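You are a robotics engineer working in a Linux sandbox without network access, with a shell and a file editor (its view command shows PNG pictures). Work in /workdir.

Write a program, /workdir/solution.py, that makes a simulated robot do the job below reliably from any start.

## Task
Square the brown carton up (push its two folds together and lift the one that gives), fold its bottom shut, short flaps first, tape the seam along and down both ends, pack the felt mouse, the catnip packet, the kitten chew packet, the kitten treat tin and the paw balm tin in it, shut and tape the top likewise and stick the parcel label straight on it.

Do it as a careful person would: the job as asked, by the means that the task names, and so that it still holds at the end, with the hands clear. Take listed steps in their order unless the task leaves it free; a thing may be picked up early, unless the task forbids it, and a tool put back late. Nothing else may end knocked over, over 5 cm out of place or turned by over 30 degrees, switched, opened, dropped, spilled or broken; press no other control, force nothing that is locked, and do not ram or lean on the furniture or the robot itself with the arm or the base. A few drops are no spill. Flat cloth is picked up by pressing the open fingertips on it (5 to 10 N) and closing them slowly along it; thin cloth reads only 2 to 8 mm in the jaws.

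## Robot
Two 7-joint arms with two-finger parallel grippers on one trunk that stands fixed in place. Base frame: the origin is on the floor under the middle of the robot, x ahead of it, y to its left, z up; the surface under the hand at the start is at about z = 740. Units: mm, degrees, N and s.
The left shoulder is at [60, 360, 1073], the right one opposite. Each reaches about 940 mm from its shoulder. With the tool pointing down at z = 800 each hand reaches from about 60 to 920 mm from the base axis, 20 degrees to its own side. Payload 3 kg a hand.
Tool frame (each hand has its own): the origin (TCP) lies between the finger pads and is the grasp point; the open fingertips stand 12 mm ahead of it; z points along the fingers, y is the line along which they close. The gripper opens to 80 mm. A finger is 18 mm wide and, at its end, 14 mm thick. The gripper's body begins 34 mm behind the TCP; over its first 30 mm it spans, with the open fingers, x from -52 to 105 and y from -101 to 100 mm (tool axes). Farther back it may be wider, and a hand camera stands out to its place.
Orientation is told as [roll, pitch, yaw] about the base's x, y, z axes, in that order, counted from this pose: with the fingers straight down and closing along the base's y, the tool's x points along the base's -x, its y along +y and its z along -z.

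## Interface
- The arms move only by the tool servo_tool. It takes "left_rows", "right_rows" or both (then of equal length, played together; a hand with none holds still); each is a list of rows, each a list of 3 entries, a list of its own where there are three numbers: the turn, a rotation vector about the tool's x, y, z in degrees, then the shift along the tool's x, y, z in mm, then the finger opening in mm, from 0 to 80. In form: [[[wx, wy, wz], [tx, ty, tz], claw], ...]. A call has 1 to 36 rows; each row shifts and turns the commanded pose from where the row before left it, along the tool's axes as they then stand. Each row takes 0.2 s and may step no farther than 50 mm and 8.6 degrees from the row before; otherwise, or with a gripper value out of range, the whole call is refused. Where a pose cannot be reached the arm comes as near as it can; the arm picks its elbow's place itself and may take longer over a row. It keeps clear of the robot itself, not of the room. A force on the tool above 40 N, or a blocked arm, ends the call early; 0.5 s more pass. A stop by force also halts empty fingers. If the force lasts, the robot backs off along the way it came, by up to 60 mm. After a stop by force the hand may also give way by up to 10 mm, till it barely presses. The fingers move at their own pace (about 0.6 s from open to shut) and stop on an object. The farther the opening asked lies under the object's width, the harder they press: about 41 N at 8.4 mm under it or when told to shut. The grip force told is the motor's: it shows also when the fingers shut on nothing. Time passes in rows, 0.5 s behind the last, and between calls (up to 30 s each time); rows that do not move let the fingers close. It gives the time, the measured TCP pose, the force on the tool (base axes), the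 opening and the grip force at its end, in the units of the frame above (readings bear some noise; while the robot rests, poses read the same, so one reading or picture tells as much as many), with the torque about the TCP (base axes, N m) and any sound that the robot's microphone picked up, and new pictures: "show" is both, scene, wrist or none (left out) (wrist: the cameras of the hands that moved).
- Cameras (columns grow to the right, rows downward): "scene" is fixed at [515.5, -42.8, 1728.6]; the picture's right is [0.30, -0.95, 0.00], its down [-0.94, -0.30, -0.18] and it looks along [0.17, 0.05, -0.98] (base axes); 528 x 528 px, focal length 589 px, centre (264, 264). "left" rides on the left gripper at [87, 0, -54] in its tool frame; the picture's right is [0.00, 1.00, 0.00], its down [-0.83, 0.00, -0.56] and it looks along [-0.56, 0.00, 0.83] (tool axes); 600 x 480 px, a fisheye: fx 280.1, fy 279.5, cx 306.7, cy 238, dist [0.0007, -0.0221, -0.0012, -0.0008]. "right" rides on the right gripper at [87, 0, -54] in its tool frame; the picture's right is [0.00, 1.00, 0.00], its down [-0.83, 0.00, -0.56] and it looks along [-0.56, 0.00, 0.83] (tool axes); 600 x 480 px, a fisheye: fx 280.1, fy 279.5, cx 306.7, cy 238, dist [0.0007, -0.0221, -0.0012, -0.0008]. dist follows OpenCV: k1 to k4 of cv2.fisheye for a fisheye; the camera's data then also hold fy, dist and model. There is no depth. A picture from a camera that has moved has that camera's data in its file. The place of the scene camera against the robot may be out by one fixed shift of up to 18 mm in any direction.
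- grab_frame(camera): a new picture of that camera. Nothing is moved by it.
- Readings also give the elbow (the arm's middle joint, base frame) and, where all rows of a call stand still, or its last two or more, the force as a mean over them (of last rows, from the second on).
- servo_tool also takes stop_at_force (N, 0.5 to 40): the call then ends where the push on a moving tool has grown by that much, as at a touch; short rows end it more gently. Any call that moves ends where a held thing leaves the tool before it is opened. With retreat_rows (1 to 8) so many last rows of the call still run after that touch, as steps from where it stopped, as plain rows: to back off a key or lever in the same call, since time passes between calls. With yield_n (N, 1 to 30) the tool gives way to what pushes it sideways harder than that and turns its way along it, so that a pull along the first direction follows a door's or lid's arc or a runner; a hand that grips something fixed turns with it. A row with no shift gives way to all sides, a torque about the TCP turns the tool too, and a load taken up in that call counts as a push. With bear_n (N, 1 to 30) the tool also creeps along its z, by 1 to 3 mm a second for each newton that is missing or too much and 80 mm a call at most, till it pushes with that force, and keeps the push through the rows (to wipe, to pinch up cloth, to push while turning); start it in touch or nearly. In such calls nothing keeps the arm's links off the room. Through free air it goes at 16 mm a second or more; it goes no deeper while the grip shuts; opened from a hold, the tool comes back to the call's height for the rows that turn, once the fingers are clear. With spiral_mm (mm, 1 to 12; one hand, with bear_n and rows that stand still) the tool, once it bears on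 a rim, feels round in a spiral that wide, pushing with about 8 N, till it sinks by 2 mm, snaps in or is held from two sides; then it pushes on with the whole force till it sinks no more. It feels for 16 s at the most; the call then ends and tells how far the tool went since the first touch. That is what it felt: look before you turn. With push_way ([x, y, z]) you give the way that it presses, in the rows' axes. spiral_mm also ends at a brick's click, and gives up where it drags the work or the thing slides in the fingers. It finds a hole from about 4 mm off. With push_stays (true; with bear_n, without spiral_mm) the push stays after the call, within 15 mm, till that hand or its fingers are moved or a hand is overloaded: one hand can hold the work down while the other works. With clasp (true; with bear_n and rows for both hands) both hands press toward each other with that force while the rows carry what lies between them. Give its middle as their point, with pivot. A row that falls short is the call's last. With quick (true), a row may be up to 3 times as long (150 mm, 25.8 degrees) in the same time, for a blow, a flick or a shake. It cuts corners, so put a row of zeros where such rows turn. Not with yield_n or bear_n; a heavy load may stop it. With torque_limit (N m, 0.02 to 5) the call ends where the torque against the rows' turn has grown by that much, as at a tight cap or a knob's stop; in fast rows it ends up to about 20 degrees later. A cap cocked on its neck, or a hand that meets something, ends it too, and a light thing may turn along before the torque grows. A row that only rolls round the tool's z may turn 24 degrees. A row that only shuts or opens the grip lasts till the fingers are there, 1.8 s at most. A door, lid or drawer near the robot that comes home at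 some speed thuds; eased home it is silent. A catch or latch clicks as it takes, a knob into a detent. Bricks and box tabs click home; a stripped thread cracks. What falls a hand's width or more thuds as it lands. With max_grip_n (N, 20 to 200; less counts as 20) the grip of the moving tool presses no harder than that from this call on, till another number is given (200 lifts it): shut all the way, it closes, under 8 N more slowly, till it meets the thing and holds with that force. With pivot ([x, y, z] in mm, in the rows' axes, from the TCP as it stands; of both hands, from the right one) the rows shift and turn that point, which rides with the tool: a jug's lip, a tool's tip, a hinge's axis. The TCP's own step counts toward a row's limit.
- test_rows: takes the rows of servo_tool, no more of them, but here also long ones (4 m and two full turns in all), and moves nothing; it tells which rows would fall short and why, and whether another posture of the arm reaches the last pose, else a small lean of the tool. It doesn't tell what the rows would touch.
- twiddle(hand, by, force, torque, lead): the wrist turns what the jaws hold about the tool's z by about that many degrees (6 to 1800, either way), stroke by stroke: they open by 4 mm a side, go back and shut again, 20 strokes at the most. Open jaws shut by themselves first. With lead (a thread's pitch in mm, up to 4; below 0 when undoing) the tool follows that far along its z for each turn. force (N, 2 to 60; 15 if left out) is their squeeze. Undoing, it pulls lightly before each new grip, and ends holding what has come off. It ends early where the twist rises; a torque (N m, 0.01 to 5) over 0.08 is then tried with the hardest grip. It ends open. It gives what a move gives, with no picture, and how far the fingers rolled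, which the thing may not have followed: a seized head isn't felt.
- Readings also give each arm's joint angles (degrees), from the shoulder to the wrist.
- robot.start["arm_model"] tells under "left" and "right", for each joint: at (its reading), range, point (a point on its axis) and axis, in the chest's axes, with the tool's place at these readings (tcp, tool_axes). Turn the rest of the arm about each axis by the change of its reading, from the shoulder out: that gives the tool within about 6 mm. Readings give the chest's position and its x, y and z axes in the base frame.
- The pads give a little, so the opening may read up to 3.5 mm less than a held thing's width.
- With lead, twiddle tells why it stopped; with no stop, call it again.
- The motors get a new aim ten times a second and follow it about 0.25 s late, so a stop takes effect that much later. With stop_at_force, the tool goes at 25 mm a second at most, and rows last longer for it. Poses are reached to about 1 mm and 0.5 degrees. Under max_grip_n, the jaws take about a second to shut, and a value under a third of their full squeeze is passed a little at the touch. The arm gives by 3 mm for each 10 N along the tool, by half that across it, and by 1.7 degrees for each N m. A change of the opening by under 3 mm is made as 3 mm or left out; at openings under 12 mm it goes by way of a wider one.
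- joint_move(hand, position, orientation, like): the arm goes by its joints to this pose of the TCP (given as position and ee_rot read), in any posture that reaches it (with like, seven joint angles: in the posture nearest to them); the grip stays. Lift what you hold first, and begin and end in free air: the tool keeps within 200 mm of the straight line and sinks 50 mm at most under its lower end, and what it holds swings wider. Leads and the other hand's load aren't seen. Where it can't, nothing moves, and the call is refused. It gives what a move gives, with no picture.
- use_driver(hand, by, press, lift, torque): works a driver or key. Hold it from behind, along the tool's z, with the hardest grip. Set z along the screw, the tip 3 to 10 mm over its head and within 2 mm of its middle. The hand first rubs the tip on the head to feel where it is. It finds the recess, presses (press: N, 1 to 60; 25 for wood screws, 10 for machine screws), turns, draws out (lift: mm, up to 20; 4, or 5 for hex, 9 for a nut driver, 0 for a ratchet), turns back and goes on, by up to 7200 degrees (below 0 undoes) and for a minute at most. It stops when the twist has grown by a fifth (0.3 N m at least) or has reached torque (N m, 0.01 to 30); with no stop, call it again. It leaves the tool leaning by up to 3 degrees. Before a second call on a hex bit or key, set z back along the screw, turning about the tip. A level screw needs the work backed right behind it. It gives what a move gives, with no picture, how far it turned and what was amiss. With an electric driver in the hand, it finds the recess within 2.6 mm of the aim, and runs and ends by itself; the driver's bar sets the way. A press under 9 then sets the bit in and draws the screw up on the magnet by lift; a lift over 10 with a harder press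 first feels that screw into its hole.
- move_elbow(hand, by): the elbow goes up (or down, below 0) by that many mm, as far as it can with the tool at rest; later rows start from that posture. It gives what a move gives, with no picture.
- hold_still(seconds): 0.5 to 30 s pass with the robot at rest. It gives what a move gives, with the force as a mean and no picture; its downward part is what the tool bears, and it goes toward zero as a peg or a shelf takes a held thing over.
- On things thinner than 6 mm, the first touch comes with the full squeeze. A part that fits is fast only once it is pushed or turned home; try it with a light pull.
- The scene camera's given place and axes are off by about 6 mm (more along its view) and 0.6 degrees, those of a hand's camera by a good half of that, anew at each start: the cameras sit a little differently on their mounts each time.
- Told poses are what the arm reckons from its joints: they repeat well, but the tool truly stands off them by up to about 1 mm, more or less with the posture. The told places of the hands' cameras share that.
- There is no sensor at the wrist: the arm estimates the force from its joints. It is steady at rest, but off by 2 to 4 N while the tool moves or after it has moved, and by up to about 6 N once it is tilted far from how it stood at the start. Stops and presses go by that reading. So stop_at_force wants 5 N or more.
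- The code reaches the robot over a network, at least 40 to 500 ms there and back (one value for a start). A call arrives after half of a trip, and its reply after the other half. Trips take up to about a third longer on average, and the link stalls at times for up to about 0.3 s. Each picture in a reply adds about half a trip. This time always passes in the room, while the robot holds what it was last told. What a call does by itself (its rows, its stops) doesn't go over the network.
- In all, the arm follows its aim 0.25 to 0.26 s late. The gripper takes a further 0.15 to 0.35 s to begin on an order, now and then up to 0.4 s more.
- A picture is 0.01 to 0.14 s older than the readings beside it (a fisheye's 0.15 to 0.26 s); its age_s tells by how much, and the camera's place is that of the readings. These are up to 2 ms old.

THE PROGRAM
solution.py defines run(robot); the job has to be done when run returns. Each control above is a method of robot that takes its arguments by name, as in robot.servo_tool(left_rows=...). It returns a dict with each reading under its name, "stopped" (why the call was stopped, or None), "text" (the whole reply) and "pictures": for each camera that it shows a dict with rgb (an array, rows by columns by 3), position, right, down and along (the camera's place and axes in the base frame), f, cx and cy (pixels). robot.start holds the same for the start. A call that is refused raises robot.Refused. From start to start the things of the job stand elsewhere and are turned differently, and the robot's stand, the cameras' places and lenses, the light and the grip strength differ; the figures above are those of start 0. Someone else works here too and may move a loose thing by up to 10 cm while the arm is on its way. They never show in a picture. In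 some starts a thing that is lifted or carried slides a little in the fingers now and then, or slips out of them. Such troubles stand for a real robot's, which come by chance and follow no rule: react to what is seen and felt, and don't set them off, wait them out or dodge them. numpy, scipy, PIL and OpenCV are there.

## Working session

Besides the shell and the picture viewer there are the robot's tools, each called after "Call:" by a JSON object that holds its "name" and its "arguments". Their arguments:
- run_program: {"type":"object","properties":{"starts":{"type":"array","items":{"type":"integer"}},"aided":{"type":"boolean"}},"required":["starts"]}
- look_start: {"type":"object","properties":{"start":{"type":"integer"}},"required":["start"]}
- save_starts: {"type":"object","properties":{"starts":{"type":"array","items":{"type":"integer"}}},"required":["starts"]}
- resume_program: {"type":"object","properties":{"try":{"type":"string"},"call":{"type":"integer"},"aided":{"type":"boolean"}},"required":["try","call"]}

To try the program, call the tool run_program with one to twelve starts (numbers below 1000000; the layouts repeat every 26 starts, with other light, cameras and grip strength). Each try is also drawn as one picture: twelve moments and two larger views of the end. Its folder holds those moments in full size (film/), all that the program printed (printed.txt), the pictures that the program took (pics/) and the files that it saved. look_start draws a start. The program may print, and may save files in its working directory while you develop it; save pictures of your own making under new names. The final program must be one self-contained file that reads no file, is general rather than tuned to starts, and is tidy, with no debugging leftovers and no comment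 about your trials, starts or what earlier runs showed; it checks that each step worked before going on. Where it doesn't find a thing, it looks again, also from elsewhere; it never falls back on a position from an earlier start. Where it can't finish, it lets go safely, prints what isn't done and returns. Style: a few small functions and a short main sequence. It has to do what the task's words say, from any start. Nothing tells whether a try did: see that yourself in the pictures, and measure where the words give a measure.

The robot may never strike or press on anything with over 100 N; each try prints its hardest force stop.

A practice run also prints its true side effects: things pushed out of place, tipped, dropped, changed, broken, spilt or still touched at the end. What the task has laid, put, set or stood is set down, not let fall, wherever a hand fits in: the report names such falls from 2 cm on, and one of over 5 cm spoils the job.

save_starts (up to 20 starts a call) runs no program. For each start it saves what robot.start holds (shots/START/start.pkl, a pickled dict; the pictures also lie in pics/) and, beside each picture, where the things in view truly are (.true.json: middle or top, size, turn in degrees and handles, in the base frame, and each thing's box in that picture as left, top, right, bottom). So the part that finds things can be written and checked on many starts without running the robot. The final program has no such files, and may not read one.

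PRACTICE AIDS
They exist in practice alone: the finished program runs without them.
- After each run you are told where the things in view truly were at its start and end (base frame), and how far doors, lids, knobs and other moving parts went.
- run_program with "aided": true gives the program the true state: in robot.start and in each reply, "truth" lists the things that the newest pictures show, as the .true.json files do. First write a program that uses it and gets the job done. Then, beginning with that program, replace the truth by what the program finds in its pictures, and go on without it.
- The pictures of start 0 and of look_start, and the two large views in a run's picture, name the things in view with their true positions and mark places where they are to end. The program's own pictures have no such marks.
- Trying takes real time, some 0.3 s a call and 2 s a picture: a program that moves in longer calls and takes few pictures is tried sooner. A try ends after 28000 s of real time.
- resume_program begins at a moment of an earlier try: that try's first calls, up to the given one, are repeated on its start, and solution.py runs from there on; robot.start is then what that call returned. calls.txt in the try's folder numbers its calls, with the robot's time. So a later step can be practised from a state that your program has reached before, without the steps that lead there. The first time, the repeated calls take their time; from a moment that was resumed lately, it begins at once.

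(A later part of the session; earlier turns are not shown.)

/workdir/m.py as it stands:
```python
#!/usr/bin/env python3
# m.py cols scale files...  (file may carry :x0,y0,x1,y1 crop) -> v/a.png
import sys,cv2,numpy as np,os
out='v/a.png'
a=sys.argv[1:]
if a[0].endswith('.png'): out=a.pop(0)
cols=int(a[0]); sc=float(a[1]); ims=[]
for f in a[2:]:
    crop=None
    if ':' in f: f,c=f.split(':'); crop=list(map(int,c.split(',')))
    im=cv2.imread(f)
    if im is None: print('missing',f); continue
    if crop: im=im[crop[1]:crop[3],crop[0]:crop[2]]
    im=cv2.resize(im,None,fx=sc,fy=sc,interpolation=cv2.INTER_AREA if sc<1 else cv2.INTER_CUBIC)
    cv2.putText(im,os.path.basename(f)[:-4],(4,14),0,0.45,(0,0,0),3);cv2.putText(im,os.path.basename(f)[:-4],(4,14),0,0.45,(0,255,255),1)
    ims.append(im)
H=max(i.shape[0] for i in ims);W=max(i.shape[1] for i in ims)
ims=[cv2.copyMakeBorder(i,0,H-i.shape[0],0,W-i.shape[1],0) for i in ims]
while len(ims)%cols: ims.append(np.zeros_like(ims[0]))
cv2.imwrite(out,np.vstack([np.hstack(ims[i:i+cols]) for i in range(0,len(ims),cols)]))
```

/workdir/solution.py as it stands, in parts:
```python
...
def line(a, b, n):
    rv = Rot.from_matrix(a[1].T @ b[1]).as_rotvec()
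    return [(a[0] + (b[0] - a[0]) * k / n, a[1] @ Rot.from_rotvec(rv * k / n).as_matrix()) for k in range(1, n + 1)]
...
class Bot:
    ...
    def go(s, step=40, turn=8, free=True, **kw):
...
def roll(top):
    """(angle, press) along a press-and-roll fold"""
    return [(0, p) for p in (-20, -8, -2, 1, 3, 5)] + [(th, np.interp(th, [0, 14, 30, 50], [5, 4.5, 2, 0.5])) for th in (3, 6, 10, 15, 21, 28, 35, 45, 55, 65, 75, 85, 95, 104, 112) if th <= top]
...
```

```bash
cd /workdir && ./m.py 2 2.2 shots/0/pics/000_left.png:100,290,520,480 shots/1/pics/000_right.png:100,290,520,480 shots/7/pics/000_left.png:100,290,520,480 shots/12/pics/000_right.png:100,290,520,480 runs/025_start104/pics/096_right.png:100,290,520,480 runs/025_start104/pics/111_left.png:100,290,520,480; cat shots/1/pics/000_right.json; cat dev/vis.py dev/cal.py
```

```text
{"position": [488.9, -142.9, 1124.8], "right": [0.0013, 1.0, -0.0019], "down": [0.8282, -0.0001, 0.5606], "along": [0.5606, -0.0023, -0.8281], "f": 280.1, "cx": 306.7, "cy": 238.0, "fy": 279.5, "dist": [0.0007, -0.0221, -0.0012, -0.0008], "model": "fisheye", "age_s": 0.167}def cam_axes(c):
    u, _, vt = np.linalg.svd(np.array([c['right'], c['down'], c['along']], float)); return u @ vt
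def project(c, P):
    q = (np.asarray(P, float) - V(*c['position'])) @ cam_axes(c).T
    x, y, z = q[..., 0], q[..., 1], q[..., 2]
    if c.get('model') == 'fisheye':
        r = np.hypot(x, y) + 1e-9; t = np.arctan2(r, z); k = c['dist']
        s = np.where(t < 1.4, t * (1 + k[0] * t**2 + k[1] * t**4 + k[2] * t**6 + k[3] * t**8) / r, 1e3)
    else: s = 1 / np.maximum(z, 1e-3)
    return np.stack([c['cx'] + c['f'] * x * s, c['cy'] + c.get('fy', c['f']) * y * s], -1)
def top_view(c, o, half, res=1.0):
    """rows along +x, columns along +y"""
    gx, gy = [np.arange(-h, h + 1e-6, res) for h in half]
    P = np.stack(np.broadcast_arrays(o[0] + gx[:, None], o[1] + gy[None, :], o[2]), -1)
    uv = project(c, P).astype(np.float32)
    return cv2.remap(np.ascontiguousarray(c['rgb']), uv[..., 0], uv[..., 1], cv2.INTER_LINEAR), P
def find_gun(c, near):
    out = {}
    for name, z in (('hub', 806), ('handle', 786)):
        im, P = top_view(c, (*near, z), (260, 200)); f = im.astype(float)
        m = ((f[..., 2] > 1.25 * f[..., 0] + 6) & (f[..., 2] > f[..., 1])).astype(np.uint8)
        m = cv2.morphologyEx(cv2.morphologyEx(m, cv2.MORPH_CLOSE, np.ones((5, 5))), cv2.MORPH_OPEN, np.ones((9, 9)))
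        for k in cv2.findContours(m, cv2.RETR_EXTERNAL, cv2.CHAIN_APPROX_NONE)[0]:
            (cy, cx), wh, a = cv2.minAreaRect(k); lo, hi = sorted(wh)
            if name == 'hub' and 60 < lo and hi < 90 or name == 'handle' and 14 < lo < 50 and 100 < hi < 160:
                a = a + (0 if wh[0] > wh[1] else 90); out[name] = (P[0, 0] + V(cx, cy, 0), V(sind(a), cosd(a), 0), lo, hi)
    if len(out) < 2: return None
    h, u = out['handle'][:2]; d = out['hub'][0] - h; u = u * np.sign(u @ d)
    return out['hub'][0], u, h, out
from scipy.optimize import least_squares
def rays(c, uv):
    """unit rays in the camera's own axes"""
    x, y = (uv[..., 0] - c['cx']) / c['f'], (uv[..., 1] - c['cy']) / c['fy']
    r = np.hypot(x, y) + 1e-9; t = r.copy(); k = c['dist']
    for _ in range(8): t = r / (1 + k[0] * t**2 + k[1] * t**4 + k[2] * t**6 + k[3] * t**8)
    return np.stack([x / r * np.sin(t), y / r * np.sin(t), np.cos(t)], -1)
def clear_of_hand(c, uv):
    u, v = (uv[..., 0] - c['cx']) / c['f'], (uv[..., 1] - c['cy']) / c['fy']
    return (np.hypot(u, v) < 1.0) & (uv[..., 1] > 2) & (v < np.where((abs(u) > 0.22) & (abs(u) < 0.8), 0.2, 0.55))
def corrected(c, d):
    A = cam_axes(c); B = Rot.from_rotvec(np.radians(d[3:])).as_matrix() @ A
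    return dict(c, position=V(*c['position']) + d[:3] @ A, right=B[0], down=B[1], along=B[2])
def calibrate(views, centre):
    d = np.zeros(6)
    for rounds in range(2):
        tracks = []
        for z in (745, 790):
            flat = []
            for c in views:
                c = corrected(c, d); im, P = top_view(c, (*centre, z), (260, 260))
                g = np.log(im.astype(np.float32).sum(2) + 30); g = cv2.GaussianBlur(g, (0, 0), 1.0) - cv2.GaussianBlur(g, (0, 0), 6)
                flat.append((c, np.clip(128 + 128 * np.tanh(g * 8), 0, 255).astype(np.uint8), cv2.erode(clear_of_hand(c, project(c, P)).astype(np.uint8), np.ones((15, 15)))))
            for i in range(len(views)):
                for j in range(i):
                    (ci, gi, mi), (cj, gj, mj) = flat[i], flat[j]
                    a = cv2.goodFeaturesToTrack(gi, 250, 0.01, 12, mask=mi & mj, blockSize=9)
                    if a is None: continue
                    lk = dict(winSize=(21, 21), maxLevel=2)
                    q = cv2.calcOpticalFlowPyrLK(gi, gj, a, None, **lk)[0]; back = cv2.calcOpticalFlowPyrLK(gj, gi, q, None, **lk)[0]
                    for p0, p1, p2 in zip(a[:, 0], q[:, 0], back[:, 0]):
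                        if np.linalg.norm(p2 - p0) > 0.5 or np.linalg.norm(p1 - p0) > (25, 6)[rounds]: continue
                        if cv2.matchTemplate(cv2.getRectSubPix(gi, (19, 19), tuple(map(float, p0))), cv2.getRectSubPix(gj, (19, 19), tuple(map(float, p1))), cv2.TM_CCOEFF_NORMED)[0, 0] < 0.7: continue
                        tracks.append((i, j, rays(ci, project(ci, P[0, 0] + V(p0[1], p0[0], 0))), rays(cj, project(cj, P[0, 0] + V(p1[1], p1[0], 0)))))
        I, J, ri, rj = (np.array(v) for v in zip(*tracks))
        def meet(d):
            C = [corrected(c, d) for c in views]; O = np.array([c['position'] for c in C]); A = np.array([cam_axes(c) for c in C])
            a, b = np.einsum('nk,nkl->nl', ri, A[I]), np.einsum('nk,nkl->nl', rj, A[J]); n = np.cross(a, b); s = np.linalg.norm(n, axis=1); w = O[J] - O[I]
            return (w * n).sum(1) / s, O[I] + a * ((np.cross(w, b) * n).sum(1) / s**2)[:, None]
        for scale in (2, 0.4):
            d = least_squares(lambda d: np.r_[meet(d)[0], d / V(10, 10, 10, 1, 1, 1)], d, loss='cauchy', f_scale=scale).x
    return d, meet(d)
```

View /workdir/v/a.png

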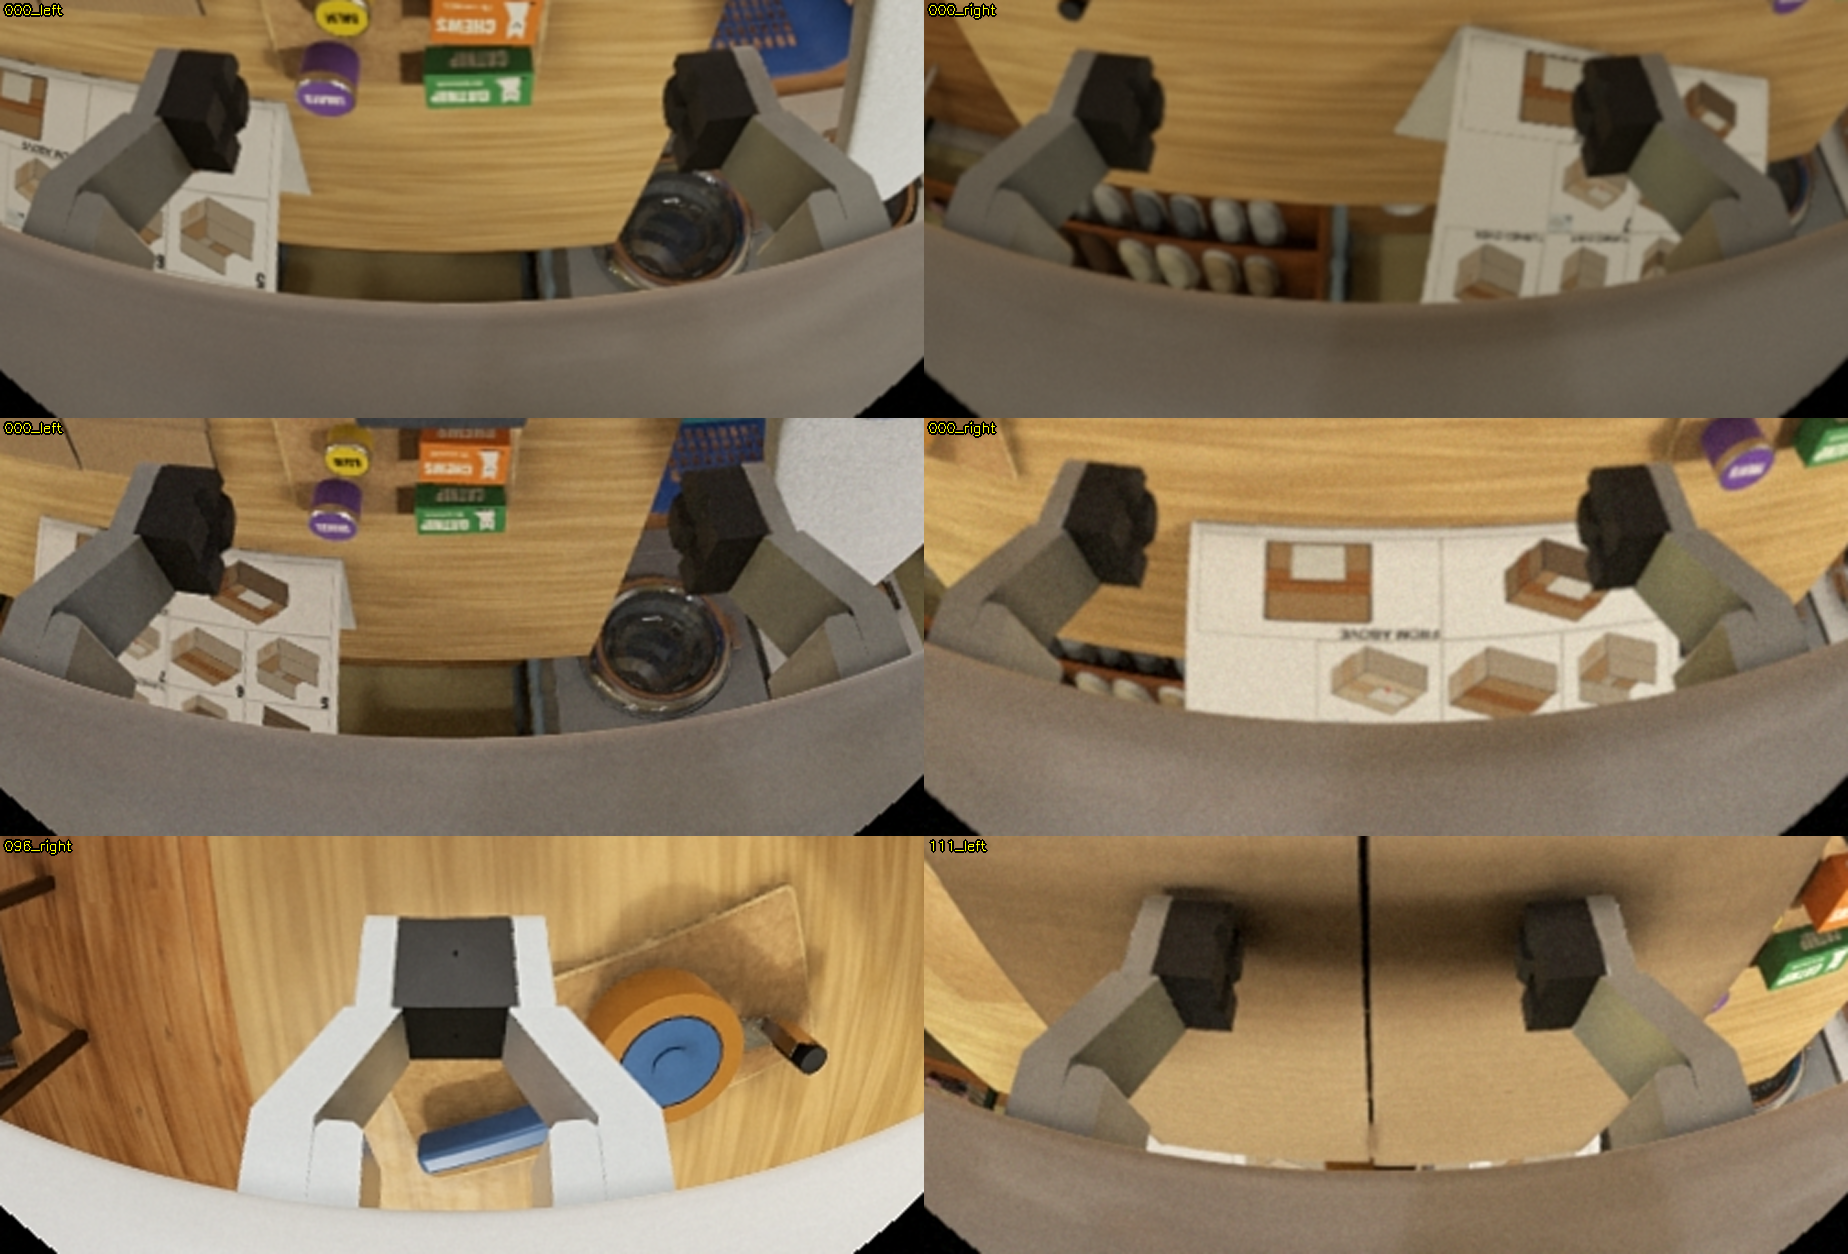

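```bash
cd /workdir && mkdir -p src
cat > src/a_base.py <<'E'
import cv2
import numpy as np
from scipy.optimize import least_squares
from scipy.spatial.transform import Rotation

# Poses are 4x4 matrices; lengths are in mm, angles in degrees.
X, Y, Z = np.eye(3)
HANDS = ('left', 'right')
TABLE = 740.0


class Trouble(Exception):
    """A step did not work."""


def sin(a):
    return np.sin(np.radians(a))


def cos(a):
    return np.cos(np.radians(a))


def unit(v):
    return np.asarray(v, float) / np.linalg.norm(v)


def frame(point=(0, 0, 0), axes=np.eye(3)):
    pose = np.eye(4)
    pose[:3, :3], pose[:3, 3] = axes, point
    return pose


def shift(x=0.0, y=0.0, z=0.0):
    return frame((x, y, z))


def turn(axis, angle):
    return frame(axes=Rotation.from_rotvec(unit(axis) * angle, degrees=True).as_matrix())


def level(x, y, z, yaw):
    return shift(x, y, z) @ turn(Z, yaw)


def heading(pose):
    return np.degrees(np.arctan2(pose[1, 0], pose[0, 0]))


def apply(pose, points):
    return np.asarray(points, float) @ pose[:3, :3].T + pose[:3, 3]


def inverse(pose):
    return np.linalg.inv(pose)


def swing(pose):
    return Rotation.from_matrix(pose[:3, :3]).as_rotvec(degrees=True)


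def between(a, b, part):
    partial = Rotation.from_rotvec(swing(inverse(a) @ b) * part, degrees=True).as_matrix()
    return frame(a[:3, 3] + (b[:3, 3] - a[:3, 3]) * part, a[:3, :3] @ partial)


def hand(point, along=-Z, camera=-X, touch=(0, 0, 0)):
    """The tool pose that puts the tool's own point `touch` at `point`."""
    z = unit(along)
    x = unit(camera - z * (z @ camera))
    return frame(point, np.column_stack([x, np.cross(z, x), z])) @ frame(-np.array(touch, float))


TIP, BACK_EDGE = (0, 0, 12), (-9, 0, 12)
DOWN = hand((0, 0, 0))


class Arms:
    """Moves the hands along poses and keeps the newest readings."""

    def __init__(self, robot):
        self.robot, self.last = robot, dict(robot.start)
        self.claw = {h: min(80.0, self.last[h + '_width']) for h in HANDS}
        self.aim = {h: self.pose(h) for h in HANDS}
        self.heard = ''

    def pose(self, h):
        axes = Rotation.from_euler('xyz', self.last[h + '_ee_rot'], degrees=True).as_matrix()
        return frame(self.last[h + '_position'], axes) @ DOWN

    def force(self, h):
        return np.array(self.last[h + '_wrist_force'])

    def width(self, h):
        return self.last[h + '_width']

    def call(self, control, **arguments):
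        try:
            reply = getattr(self.robot, control)(**arguments)
        except self.robot.Refused as why:
            raise Trouble('the robot refused a move: %s' % why)
        self.last.update(reply)
        self.heard += ''.join(line for line in reply['text'].split('\n') if line.startswith('heard'))
        note(self, reply)  # DEV
        return reply

    def move(self, step=45, angle=8, feel=None, grip=None, **ways):
        """Lead each named hand through its list of poses, or of (pose, opening), in step with the other.

        With `feel` the move ends at a touch of that force, and True tells so."""
        ways = {h: way if isinstance(way, list) else [way] for h, way in ways.items()}
        track = {h: [(self.aim[h], self.claw[h])] for h in ways}
        for i in range(max(map(len, ways.values()))):
            goal = {h: way[min(i, len(way) - 1)] for h, way in ways.items()}
            goal = {h: g if isinstance(g, tuple) else (g, track[h][-1][1]) for h, g in goal.items()}
            gaps = [inverse(track[h][-1][0]) @ goal[h][0] for h in ways]
            count = int(max(max(np.linalg.norm(g[:3, 3]) / step, np.linalg.norm(swing(g)) / angle) for g in gaps) - 1e-6) + 1
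            for h in ways:
                start = track[h][-1][0]
                track[h] += [(between(start, goal[h][0], (k + 1) / count), goal[h][1]) for k in range(count)]
        options = {name: value for name, value in (('stop_at_force', feel), ('max_grip_n', grip)) if value}
        for first in range(0, len(track[next(iter(ways))]) - 1, 36):
            for h in ways:
                part = track[h][first:first + 37]
                gaps = [inverse(a[0]) @ b[0] for a, b in zip(part, part[1:])]
                options[h + '_rows'] = [[swing(g).tolist(), g[:3, 3].tolist(), float(p[1])] for g, p in zip(gaps, part[1:])]
                self.aim[h], self.claw[h] = part[-1]
            reply = self.call('servo_tool', **options)
            if reply['stopped'] or 'short by' in reply['text']:
                self.aim.update({h: self.pose(h) for h in ways})
                if feel and reply['stopped']:
                    return True
                raise Trouble(reply['stopped'] or 'a pose was out of reach')
        return False

    def nudge(self, step=45, **offsets):
        self.move(step, **{h: frame(offset) @ self.aim[h] for h, offset in offsets.items()})

    def jaws(self, h, opening, grip=None):
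        self.move(grip=grip, **{h: (self.aim[h], opening)})
        return self.width(h)

    def jump(self, h, pose, posture):
        """Go through free air by the joints, into the posture nearest to the given one."""
        angles = Rotation.from_matrix((pose @ DOWN)[:3, :3]).as_euler('xyz', degrees=True)
        self.call('joint_move', hand=h, position=pose[:3, 3].tolist(), orientation=angles.tolist(), like=list(posture))
        self.aim[h] = self.pose(h)


E
cat > src/dev.py <<'E'
import pickle, warnings
warnings.simplefilter('ignore')
np.set_printoptions(precision=1, suppress=True, linewidth=200)
COUNT = [0]
def note(a, rep):
    COUNT[0] += 1
    for l in rep.get('text', '').split('\n'):
        if l.strip() and not l.startswith(('clock', 'left_', 'right_', 'chest', 'stops so far', 'left joints', 'right joints', 'hardest press', 'heard: rip')) and '.png' not in l: print('   #%d NOTE' % COUNT[0], l[:200])
def show(a, tag='', hs=HANDS, q=False):
    print(tag, '#%d t=%.0f' % (COUNT[0], a.last['clock']), *['%s%s F%s w%.0f%s' % (h[0], a.pose(h)[:3, 3], a.force(h), a.width(h), ' q%s' % np.round(a.last[h + '_joint angles']).astype(int) if q else '') for h in hs])
SAVED = [0]
def truth(a, cams=('scene',), say=True, tag=''):
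    T = {}; pics = {}
    for cam in cams:
        rep = a.robot.grab_frame(camera=cam); COUNT[0] += 1; pics[cam] = rep['pictures'][cam]
        T.update({e['name']: e for e in rep.get('truth', [])})
    if tag:
        SAVED[0] += 1
        pickle.dump(dict(tag=tag, truth=T, pics={k: dict(v, rgb=cv2.imencode('.png', v['rgb'])[1]) for k, v in pics.items()}, poses={h: a.pose(h) for h in HANDS}, width={h: a.width(h) for h in HANDS}), open('v%03d_%s.pkl' % (SAVED[0], tag), 'wb'))
    o = []
    for k, e in T.items():
        if k == 'brown carton': o.append('C%s y%d t%d' % ([int(v) for v in e['centre']], e['yaw'], e['tilt']))
        elif k.startswith('brown carton') and 'now' in e: o.append('%s:%.0f' % (''.join(w[0] for w in k.split()[2:]).upper(), e['now']))
    if say: print('  TRUE', tag, '#%d' % COUNT[0], ' '.join(sorted(o)))
    return T
def true_box(a, z, cams=('left',), tag='box'):
    T = truth(a, cams, tag=tag)
    if 'brown carton' not in T or not any(k.endswith('wall') for k in T): T.update(truth(a, [c for c in ('left', 'right', 'scene') if c not in cams]))
    W = {k.split()[2]: e for k, e in T.items() if k.endswith('wall')}
    c = T['brown carton']; yaw = (c['yaw'] + 90) % 180 - 90; F = level(*c['centre'][:2], z, yaw)
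    if 'back' in W: mid = (np.array(c['centre']) + W['back']['centre']) / 2
    else:
        w = apply(inverse(F), next(iter(W.values()))['centre']); mid = apply(F, (w[0] - np.sign(w[0]) * 111.8, w[1], 0))
    print('    box', mid, yaw)
    return level(*mid[:2], z, yaw)
E
cat > src/c_carton.py <<'E'
# The carton. A standing carton's frame lies in the middle of its upper opening, level with the long flaps' creases.
CARD, FLAP, HALF_L, HALF_W, DEEP = 3.6, 86.5, 111.8, 86.8, 91.0
RIM_BOTTOM_UP, RIM_UPRIGHT = 916.5, 833.0
PLACE = level(578, -115, 0, -18)
POSTURE = {'left down': (50, 20, -30, 115, 15, 50, 0), 'right down': (-20, 20, 15, 115, -5, 45, -10),
           'left ahead': (78, 38, -23, 113, -111, 64, 68), 'right across': (-3, 22, 17, 114, 80, 75, 54)}


def square_up(arms, crease, goal):
    """Push the two folds together, lift the one that gives and bend the creases past square, as they spring back.

    `crease` is the frame of the crease that lies on the table, y toward the left fold; it is slid to `goal`."""
    def fingers(left, right, part, squeeze, lean_left, lean_right):
        base, poses = between(crease, goal, part) @ shift(z=CARD), []
        for side, length, rise, lean in ((1, 220, left, lean_left), (-1, 170, right, lean_right)):
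            fold = length * (side * Y * cos(rise) + Z * sin(rise)) - side * squeeze * Y
            touch = (-9 - CARD * sin(max(left, right)), 0, 9.6)
            poses.append(base @ hand(fold, -Z * cos(lean) - side * Y * sin(lean), side * Y, touch))
        return poses

    def follow(keys):
        states = [np.array(keys[0][0], float)]
        for key, rows in keys[1:]:
            states += list(np.linspace(states[-1], key, rows + 1)[1:])
        left, right = zip(*[fingers(*state) for state in states[1:]])
        arms.move(left=list(left), right=list(right))

    left, right = fingers(0, 0, 0, -10, 0, 0)
    arms.move(left=[(shift(z=z) @ left, 50) for z in (150, 13)], right=[(shift(z=z) @ right, 50) for z in (150, 13)])
    arms.move(3, left=left, right=right)
    follow([((0, 0, 0, -10, 0, 0), 0), ((0, 0, 0, 12, 0, 0), 10), ((0, 0, 0, 12, 0, 0), 2), ((0, 4, 0, 13, 0, 0), 12),
            ((0, 10, 0, 11, 0, 0), 8), ((0, 20, 0, 7, 0, 0), 8)])
    show(arms, 'open'); truth(arms, ('left', 'right'), tag='open')  # DEV
    follow([((0, 20, 0, 7, 0, 0), 0), ((2, 35, 0.4, 4, 0, 0), 8), ((2, 50, 1, 2, 5, 0), 10), ((25, 60, 1, 1, 15, 5), 10),
            ((58, 62, 1, 1, 18, 15), 12), ((66, 72, 1, 1, 28, 24), 8), ((66, 72, 1, 1, 28, 24), 3)])
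    show(arms, 'top'); truth(arms)  # DEV
    follow([((66, 72, 1, 1, 28, 24), 0), ((58, 62, 1, 0, 18, 15), 8), ((32, 74, 1, 0, 30, 15), 8), ((7, 88, 1, 0, 38, 15), 8)])
    arms.nudge(2, left=12 * Y, right=2 * Z - 3 * Y)
    arms.nudge(left=20 * Y + 120 * Z)
    arms.nudge(4, right=5 * Z - 40 * Y)
    arms.nudge(right=120 * Z - 100 * Y)


def set_on_end(arms, rim, grip_depth):
    """Lower the carton, which hangs by its left long flap, to its place, splay that flap and let go."""
    box = PLACE @ shift(z=rim)
    grip = box @ hand((0, HALF_W, FLAP - grip_depth))
    arms.move(angle=7, left=shift(z=30) @ grip)
    arms.move(5, left=shift(z=-1) @ grip)
    crease = box @ shift(0, HALF_W, -3)
    bends = list(np.linspace(0, 65, 13)) + list(np.linspace(65, 35, 5))
    arms.move(left=[crease @ turn(X, -bend) @ hand((0, 0, FLAP - grip_depth)) for bend in bends])
    arms.move(2, left=shift(z=3) @ arms.aim['left'])
    arms.jaws('left', 30)
    arms.move(left=arms.aim['left'] @ shift(z=-70))


def stand_bottom_up(arms, tip):
    """Take the lying carton by its upper flap, whose edge has the frame `tip`, and stand it on its top flaps."""
    grip = tip @ hand((25, 0, 0), X, Y)
    arms.jump('left', shift(-50, 60, 110) @ grip, POSTURE['left ahead'])
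    arms.move(left=[(shift(-70, 0, 20) @ grip, 70), shift(-60) @ grip])
    arms.move(15, left=grip)
    if not 1 < arms.jaws('left', 0, grip=40) < 7:
        raise Trouble('the flap is not in the fingers')
    show(arms, 'pinch', q=True)  # DEV
    way = []
    for part in np.linspace(0, 1, 16)[1:]:
        height = TABLE + 241 * sin(90 * part) + (grip[2, 3] - TABLE) * cos(90 * part) + min(150 * part, 25)
        place = grip[:2, 3] + part * ((650, -40) - grip[:2, 3])
        way.append(shift(*place, height) @ turn(Y, 90 * part) @ frame(axes=grip[:3, :3]))
    arms.move(left=way)
    show(arms, 'up', q=True); truth(arms)  # DEV
    set_on_end(arms, RIM_BOTTOM_UP, 21)


def flap_edge(crease, inward, angle, reach=FLAP):
    """A point on the outer face of a flap that is folded in by `angle`."""
    return crease + reach * (Z * cos(angle) + inward * sin(angle)) + CARD / 2 * (Z * sin(angle) - inward * cos(angle))


def press_and_roll(last):
    """Pairs of flap angle and depth of pressing: the pads bear on the flap's edge and take it over by friction."""
    angles = [a for a in (3, 6, 10, 15, 21, 28, 35, 45, 55, 65, 75, 85, 95, 104, 112) if a <= last]
    return [(0, depth) for depth in (-20, -8, -2, 1, 3, 5)] + [(a, np.interp(a, (0, 14, 30, 50), (5, 4.5, 2, 0.5))) for a in angles]


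def fold_short_flap(arms, box, end):
    def fingers(angle, depth):
        point = flap_edge(end * HALF_L * X + 4 * Y - 4 * Z, -end * X, angle, FLAP - depth) + 3 * end * X
        return box @ hand(point + Z * 15 * np.tan(np.radians(max(0, angle - 90))), -Z, Y, TIP)

    arms.move(left=(fingers(0, -35), 0))
    arms.move(left=[fingers(*key) for key in press_and_roll(112)] + [fingers(112, 0.5)] * 2
              + [fingers(angle, 0) for angle in (95, 78, 62)] + [shift(z=z) @ fingers(55, 0) for z in (5, 40, 75)])


def shut_flaps(arms, rim):
    """Fold the short flaps in, then the long ones; the left hand ends holding the seam down."""
    def on_edge(angle, depth):
        dip = max(0, angle - 35)
        point = flap_edge(45 * X - HALF_W * Y, Y, angle, FLAP - depth)
        return box @ hand(point, Y * cos(dip) - Z * sin(dip), Z, (-9, 0, 0))

    def on_face(angle):
        return box @ hand(flap_edge(90 * X - HALF_W * Y, Y, angle, 55), Y * sin(35) - Z * cos(35), Z, BACK_EDGE)

    def astride(angle):
        crease = HALF_W * Y - 75 * X
        point = flap_edge(crease, -Y, angle, 62) if angle > 0 else crease + 62 * Z + (CARD / 2 - FLAP * sin(angle)) * Y
        return box @ hand(point - 25 * Y, -Z, -X, TIP)

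    box = PLACE @ shift(z=rim)
    arms.move(left=(box @ hand((-50, 15, 180), -Z, Y), 0))
    arms.jump('right', box @ hand((45, -230, 160), Y, Z), POSTURE['right across'])
    for end in (-1, 1):
        box = true_box(arms, rim)
        fold_short_flap(arms, box, end)
    box = true_box(arms, rim)
    hold = box @ hand((0, 14, -4.2), -Z, Y, TIP)
    arms.move(left=(shift(z=80) @ hold, 80), right=(on_edge(0, -40), 0))
    arms.move(left=[(shift(z=z) @ hold, np.interp(z, (0, 12, 40), (62, 64, 80))) for z in np.linspace(72, 0, 10)])
    box = true_box(arms, rim, ('right',), 'held')
    arms.move(right=[on_edge(*key) for key in press_and_roll(35)])
    arms.move(left=[hold @ shift(out, 0, -up) for up, out in ((10, 0), (25, 3), (45, 8), (70, 15), (100, 25), (130, 40))])
    arms.move(left=box @ hand((-75, 100, 170)), right=[on_edge(48, 0.5)])
    arms.move(right=[on_edge(angle, 0.5) for angle in (56, 64, 72, 80, 80, 72, 64, 56, 48)] + [shift(0, -12, 14) @ on_edge(48, 0)])
    box = true_box(arms, rim, ('left',), 'N')
    arms.move(right=[box @ shift(0, -25, 25) @ inverse(box) @ on_face(35)] + [on_face(a) for a in (25, 35, 45, 55, 65, 75, 83, 88, 91, 94)])
    box = true_box(arms, rim, ('left',), 'N90')
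    arms.move(left=(shift(z=45) @ astride(-45), 50))
    arms.move(15, left=[astride(angle) for angle in np.linspace(-45, 90, 19)])
    arms.nudge(2, left=-4 * Z)
    show(arms, 'shut')  # DEV
    arms.move(right=[box @ shift(0, -out, up) @ inverse(box) @ on_face(94) for out, up in ((20, 40), (150, 140))])
    return true_box(arms, rim, ('right',), 'shut')


E
cat > src/d_tape.py <<'E'
# The tape gun. Its frame lies in its roller: x toward the nose, y toward the roll.
GUN_GRIP = hand((-186, 33.5, -9), X * sin(12) - Z * cos(12), -X)


def take_gun(arms, gun):
    grip = gun @ GUN_GRIP
    arms.move(right=(shift(z=70) @ grip, 55))
    arms.move(15, right=grip)
    if not 18 < arms.jaws('right', 0, grip=200) < 26:
        raise Trouble('the tape gun is not in the fingers')
    arms.nudge(10, right=60 * Z)
    arms.nudge(right=230 * Z)


def put_gun_back(arms, gun):
    grip = gun @ GUN_GRIP
    arms.move(right=[shift(z=z) @ grip for z in (280, 25)])
    arms.move(6, right=shift(z=-1) @ grip)
    arms.jaws('right', 55)
    arms.nudge(right=150 * Z)


def tape_seam(arms, box):
    """Start on the far wall, roll along the seam and down the near wall, and tear the tape off."""
    end = HALF_L + CARD / 2

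    def roller(x, z, pitch):
        return box @ shift(x, 0, CARD / 2 + z) @ turn(Y, 90 - pitch) @ turn(X, 90) @ GUN_GRIP

    def to(*keys, step=5):
        arms.move(step, right=[roller(*key) for key in keys])
        p = apply(inverse(box), (arms.pose('right') @ inverse(GUN_GRIP))[:3, 3]) - 1.8 * Z  # DEV
        print('  roller', keys[-1], p, 'F', arms.force('right'), arms.last['right_moment'], 'w', arms.width('right'), arms.heard, np.round(arms.last['right_joint angles']).astype(int)); heard = arms.heard; arms.heard = ''; return heard  # DEV

    to((150, 90, 0), (150, 10, -46), (138, -42, -46), step=40)
    for press in range(0, 22, 3):
        if 'rip' in to((end + 12 - press, -42, -46), step=3):
            break
    else:
        raise Trouble('the tape does not take on the far wall')
    to((end + 12 - press, -12, -46))
    to((end + 12 - press / 2, 0, -46), (end + 7, 10, -46), (end, 14, -40), (end - 3, 14, -5), (end - 8, 10.5, 0))
    to((15, 10.5, 0), step=8)
    truth(arms, ('right', 'left'), tag='half')  # DEV
    aside = box @ hand((55, 66, CARD / 2), -Z * cos(25) - Y * sin(25), Y, BACK_EDGE)
    arms.nudge(10, left=30 * Z)
    arms.move(left=[box @ hand((-60, 110, 70)), box @ shift(-30, 40, 50) @ inverse(box) @ aside, shift(z=25) @ aside])
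    arms.move(6, left=shift(z=-4) @ aside)
    show(arms, 'aside', q=True)  # DEV
    to((-end + 5, 10.5, 5), step=8)
    to((-end - 2, 11, 30), (-end - 7, 6, 52), (-end - 7, -2, 52))
    to((-end - 4, -12, 52))
    to((-end - 4, -30, 52))
    to((-end - 4, -45, 52))
    to((-end - 40, -45, 52), (-end - 55, 90, 25), step=25)
    arms.nudge(20, left=50 * Z)
    arms.move(right=roller(-60, 90, 0) @ shift(z=-180))


E
cat > src/z_main.py <<'E'
def true_gun(arms):
    g = truth(arms, ('right',), False, 'gun')['blue tape gun']
    return level(*g['centre'], g['yaw']) @ shift(141.5, -50.5)


def run(robot):
    arms = Arms(robot)
    arms.move(left=hand((680, 150, 1000), -Z, Y), right=hand((680, -330, 1000), -Z, -Y))
    c = truth(arms, ('left', 'right', 'scene'), tag='flat')['brown carton']
    crease = level(*c['centre'][:2], TABLE, c['yaw'] + 90) @ shift(0, -110)
    square_up(arms, crease, level(660, -215, TABLE, 0))
    arms.move(left=hand((620, 0, 1050)), right=hand((660, -380, 1050)))
    T = truth(arms, ('left', 'right', 'scene'), tag='tube')
    tip = level(*T['brown carton back bottom flap']['centre'], T['brown carton']['yaw'] + 90) @ shift(-43.3)
    stand_bottom_up(arms, tip)
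    box = shut_flaps(arms, RIM_BOTTOM_UP)
    arms.move(right=(hand((680, -420, 1000)), 55))
    gun = true_gun(arms)
    take_gun(arms, gun)
    tape_seam(arms, box)
    put_gun_back(arms, gun)
    arms.move(left=box @ hand((190, 0, 70), -Z - 0.3 * X, X))
    truth(arms, ('left', 'scene'), tag='taped')
E
cat > b.sh <<'E'
cat src/a_base.py src/dev.py $(ls src/[b-y]_*.py) ${1:-src/z_main.py} > solution.py; python3 -c "import ast;ast.parse(open('solution.py').read())"
E
sh b.sh; python3 - <<'E'
exec(open('/workdir/solution.py').read())
print(turn(Y,90-20)@turn(X,90)); print(DOWN)
E
```

```text
[[ 0.3  0.9  0.   0. ]
 [ 0.   0.  -1.   0. ]
 [-0.9  0.3  0.   0. ]
 [ 0.   0.   0.   1. ]]
[[-1.  0.  0.  0.]
 [ 0.  1.  0.  0.]
 [ 0.  0. -1.  0.]
 [ 0.  0.  0.  1.]]
```

```bash
cd /workdir && cat b.sh && wc -l src/* && cat src/a_base.py src/dev.py
```

```text
cat src/a_base.py src/dev.py $(ls src/[b-y]_*.py) ${1:-src/z_main.py} > solution.py; python3 -c "import ast;ast.parse(open('solution.py').read())"
  149 src/a_base.py
  138 src/c_carton.py
   59 src/d_tape.py
   35 src/dev.py
   23 src/z_main.py
  404 total
import cv2
import numpy as np
from scipy.optimize import least_squares
from scipy.spatial.transform import Rotation

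# Poses are 4x4 matrices; lengths are in mm, angles in degrees.
X, Y, Z = np.eye(3)
HANDS = ('left', 'right')
TABLE = 740.0


class Trouble(Exception):
    """A step did not work."""


def sin(a):
    return np.sin(np.radians(a))


def cos(a):
    return np.cos(np.radians(a))


def unit(v):
    return np.asarray(v, float) / np.linalg.norm(v)


def frame(point=(0, 0, 0), axes=np.eye(3)):
    pose = np.eye(4)
    pose[:3, :3], pose[:3, 3] = axes, point
    return pose


def shift(x=0.0, y=0.0, z=0.0):
    return frame((x, y, z))


def turn(axis, angle):
    return frame(axes=Rotation.from_rotvec(unit(axis) * angle, degrees=True).as_matrix())


def level(x, y, z, yaw):
    return shift(x, y, z) @ turn(Z, yaw)


def heading(pose):
    return np.degrees(np.arctan2(pose[1, 0], pose[0, 0]))


def apply(pose, points):
    return np.asarray(points, float) @ pose[:3, :3].T + pose[:3, 3]


def inverse(pose):
    return np.linalg.inv(pose)


def swing(pose):
    return Rotation.from_matrix(pose[:3, :3]).as_rotvec(degrees=True)


def between(a, b, part):
    partial = Rotation.from_rotvec(swing(inverse(a) @ b) * part, degrees=True).as_matrix()
    return frame(a[:3, 3] + (b[:3, 3] - a[:3, 3]) * part, a[:3, :3] @ partial)


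def hand(point, along=-Z, camera=-X, touch=(0, 0, 0)):
    """The tool pose that puts the tool's own point `touch` at `point`."""
    z = unit(along)
    x = unit(camera - z * (z @ camera))
    return frame(point, np.column_stack([x, np.cross(z, x), z])) @ frame(-np.array(touch, float))


TIP, BACK_EDGE = (0, 0, 12), (-9, 0, 12)
DOWN = hand((0, 0, 0))


class Arms:
    """Moves the hands along poses and keeps the newest readings."""

    def __init__(self, robot):
        self.robot, self.last = robot, dict(robot.start)
        self.claw = {h: min(80.0, self.last[h + '_width']) for h in HANDS}
        self.aim = {h: self.pose(h) for h in HANDS}
        self.heard = ''

    def pose(self, h):
        axes = Rotation.from_euler('xyz', self.last[h + '_ee_rot'], degrees=True).as_matrix()
        return frame(self.last[h + '_position'], axes) @ DOWN

    def force(self, h):
        return np.array(self.last[h + '_wrist_force'])

    def width(self, h):
        return self.last[h + '_width']

    def call(self, control, **arguments):
        try:
            reply = getattr(self.robot, control)(**arguments)
        except self.robot.Refused as why:
            raise Trouble('the robot refused a move: %s' % why)
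        self.last.update(reply)
        self.heard += ''.join(line for line in reply['text'].split('\n') if line.startswith('heard'))
        note(self, reply)  # DEV
        return reply

    def move(self, step=45, angle=8, feel=None, grip=None, **ways):
        """Lead each named hand through its list of poses, or of (pose, opening), in step with the other.

        With `feel` the move ends at a touch of that force, and True tells so."""
        ways = {h: way if isinstance(way, list) else [way] for h, way in ways.items()}
        track = {h: [(self.aim[h], self.claw[h])] for h in ways}
        for i in range(max(map(len, ways.values()))):
            goal = {h: way[min(i, len(way) - 1)] for h, way in ways.items()}
            goal = {h: g if isinstance(g, tuple) else (g, track[h][-1][1]) for h, g in goal.items()}
            gaps = [inverse(track[h][-1][0]) @ goal[h][0] for h in ways]
            count = int(max(max(np.linalg.norm(g[:3, 3]) / step, np.linalg.norm(swing(g)) / angle) for g in gaps) - 1e-6) + 1
            for h in ways:
                start = track[h][-1][0]
                track[h] += [(between(start, goal[h][0], (k + 1) / count), goal[h][1]) for k in range(count)]
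        options = {name: value for name, value in (('stop_at_force', feel), ('max_grip_n', grip)) if value}
        for first in range(0, len(track[next(iter(ways))]) - 1, 36):
            for h in ways:
                part = track[h][first:first + 37]
                gaps = [inverse(a[0]) @ b[0] for a, b in zip(part, part[1:])]
                options[h + '_rows'] = [[swing(g).tolist(), g[:3, 3].tolist(), float(p[1])] for g, p in zip(gaps, part[1:])]
                self.aim[h], self.claw[h] = part[-1]
            reply = self.call('servo_tool', **options)
            if reply['stopped'] or 'short by' in reply['text']:
                self.aim.update({h: self.pose(h) for h in ways})
                if feel and reply['stopped']:
                    return True
                raise Trouble(reply['stopped'] or 'a pose was out of reach')
        return False

    def nudge(self, step=45, **offsets):
        self.move(step, **{h: frame(offset) @ self.aim[h] for h, offset in offsets.items()})

    def jaws(self, h, opening, grip=None):
        self.move(grip=grip, **{h: (self.aim[h], opening)})
        return self.width(h)

    def jump(self, h, pose, posture):
        """Go through free air by the joints, into the posture nearest to the given one."""
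        angles = Rotation.from_matrix((pose @ DOWN)[:3, :3]).as_euler('xyz', degrees=True)
        self.call('joint_move', hand=h, position=pose[:3, 3].tolist(), orientation=angles.tolist(), like=list(posture))
        self.aim[h] = self.pose(h)


import pickle, warnings
warnings.simplefilter('ignore')
np.set_printoptions(precision=1, suppress=True, linewidth=200)
COUNT = [0]
def note(a, rep):
    COUNT[0] += 1
    for l in rep.get('text', '').split('\n'):
        if l.strip() and not l.startswith(('clock', 'left_', 'right_', 'chest', 'stops so far', 'left joints', 'right joints', 'hardest press', 'heard: rip')) and '.png' not in l: print('   #%d NOTE' % COUNT[0], l[:200])
def show(a, tag='', hs=HANDS, q=False):
    print(tag, '#%d t=%.0f' % (COUNT[0], a.last['clock']), *['%s%s F%s w%.0f%s' % (h[0], a.pose(h)[:3, 3], a.force(h), a.width(h), ' q%s' % np.round(a.last[h + '_joint angles']).astype(int) if q else '') for h in hs])
SAVED = [0]
def truth(a, cams=('scene',), say=True, tag=''):
    T = {}; pics = {}
    for cam in cams:
        rep = a.robot.grab_frame(camera=cam); COUNT[0] += 1; pics[cam] = rep['pictures'][cam]
        T.update({e['name']: e for e in rep.get('truth', [])})
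    if tag:
        SAVED[0] += 1
        pickle.dump(dict(tag=tag, truth=T, pics={k: dict(v, rgb=cv2.imencode('.png', v['rgb'])[1]) for k, v in pics.items()}, poses={h: a.pose(h) for h in HANDS}, width={h: a.width(h) for h in HANDS}), open('v%03d_%s.pkl' % (SAVED[0], tag), 'wb'))
    o = []
    for k, e in T.items():
        if k == 'brown carton': o.append('C%s y%d t%d' % ([int(v) for v in e['centre']], e['yaw'], e['tilt']))
        elif k.startswith('brown carton') and 'now' in e: o.append('%s:%.0f' % (''.join(w[0] for w in k.split()[2:]).upper(), e['now']))
    if say: print('  TRUE', tag, '#%d' % COUNT[0], ' '.join(sorted(o)))
    return T
def true_box(a, z, cams=('left',), tag='box'):
    T = truth(a, cams, tag=tag)
    if 'brown carton' not in T or not any(k.endswith('wall') for k in T): T.update(truth(a, [c for c in ('left', 'right', 'scene') if c not in cams]))
    W = {k.split()[2]: e for k, e in T.items() if k.endswith('wall')}
    c = T['brown carton']; yaw = (c['yaw'] + 90) % 180 - 90; F = level(*c['centre'][:2], z, yaw)
    if 'back' in W: mid = (np.array(c['centre']) + W['back']['centre']) / 2
    else:
        w = apply(inverse(F), next(iter(W.values()))['centre']); mid = apply(F, (w[0] - np.sign(w[0]) * 111.8, w[1], 0))
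    print('    box', mid, yaw)
    return level(*mid[:2], z, yaw)
```

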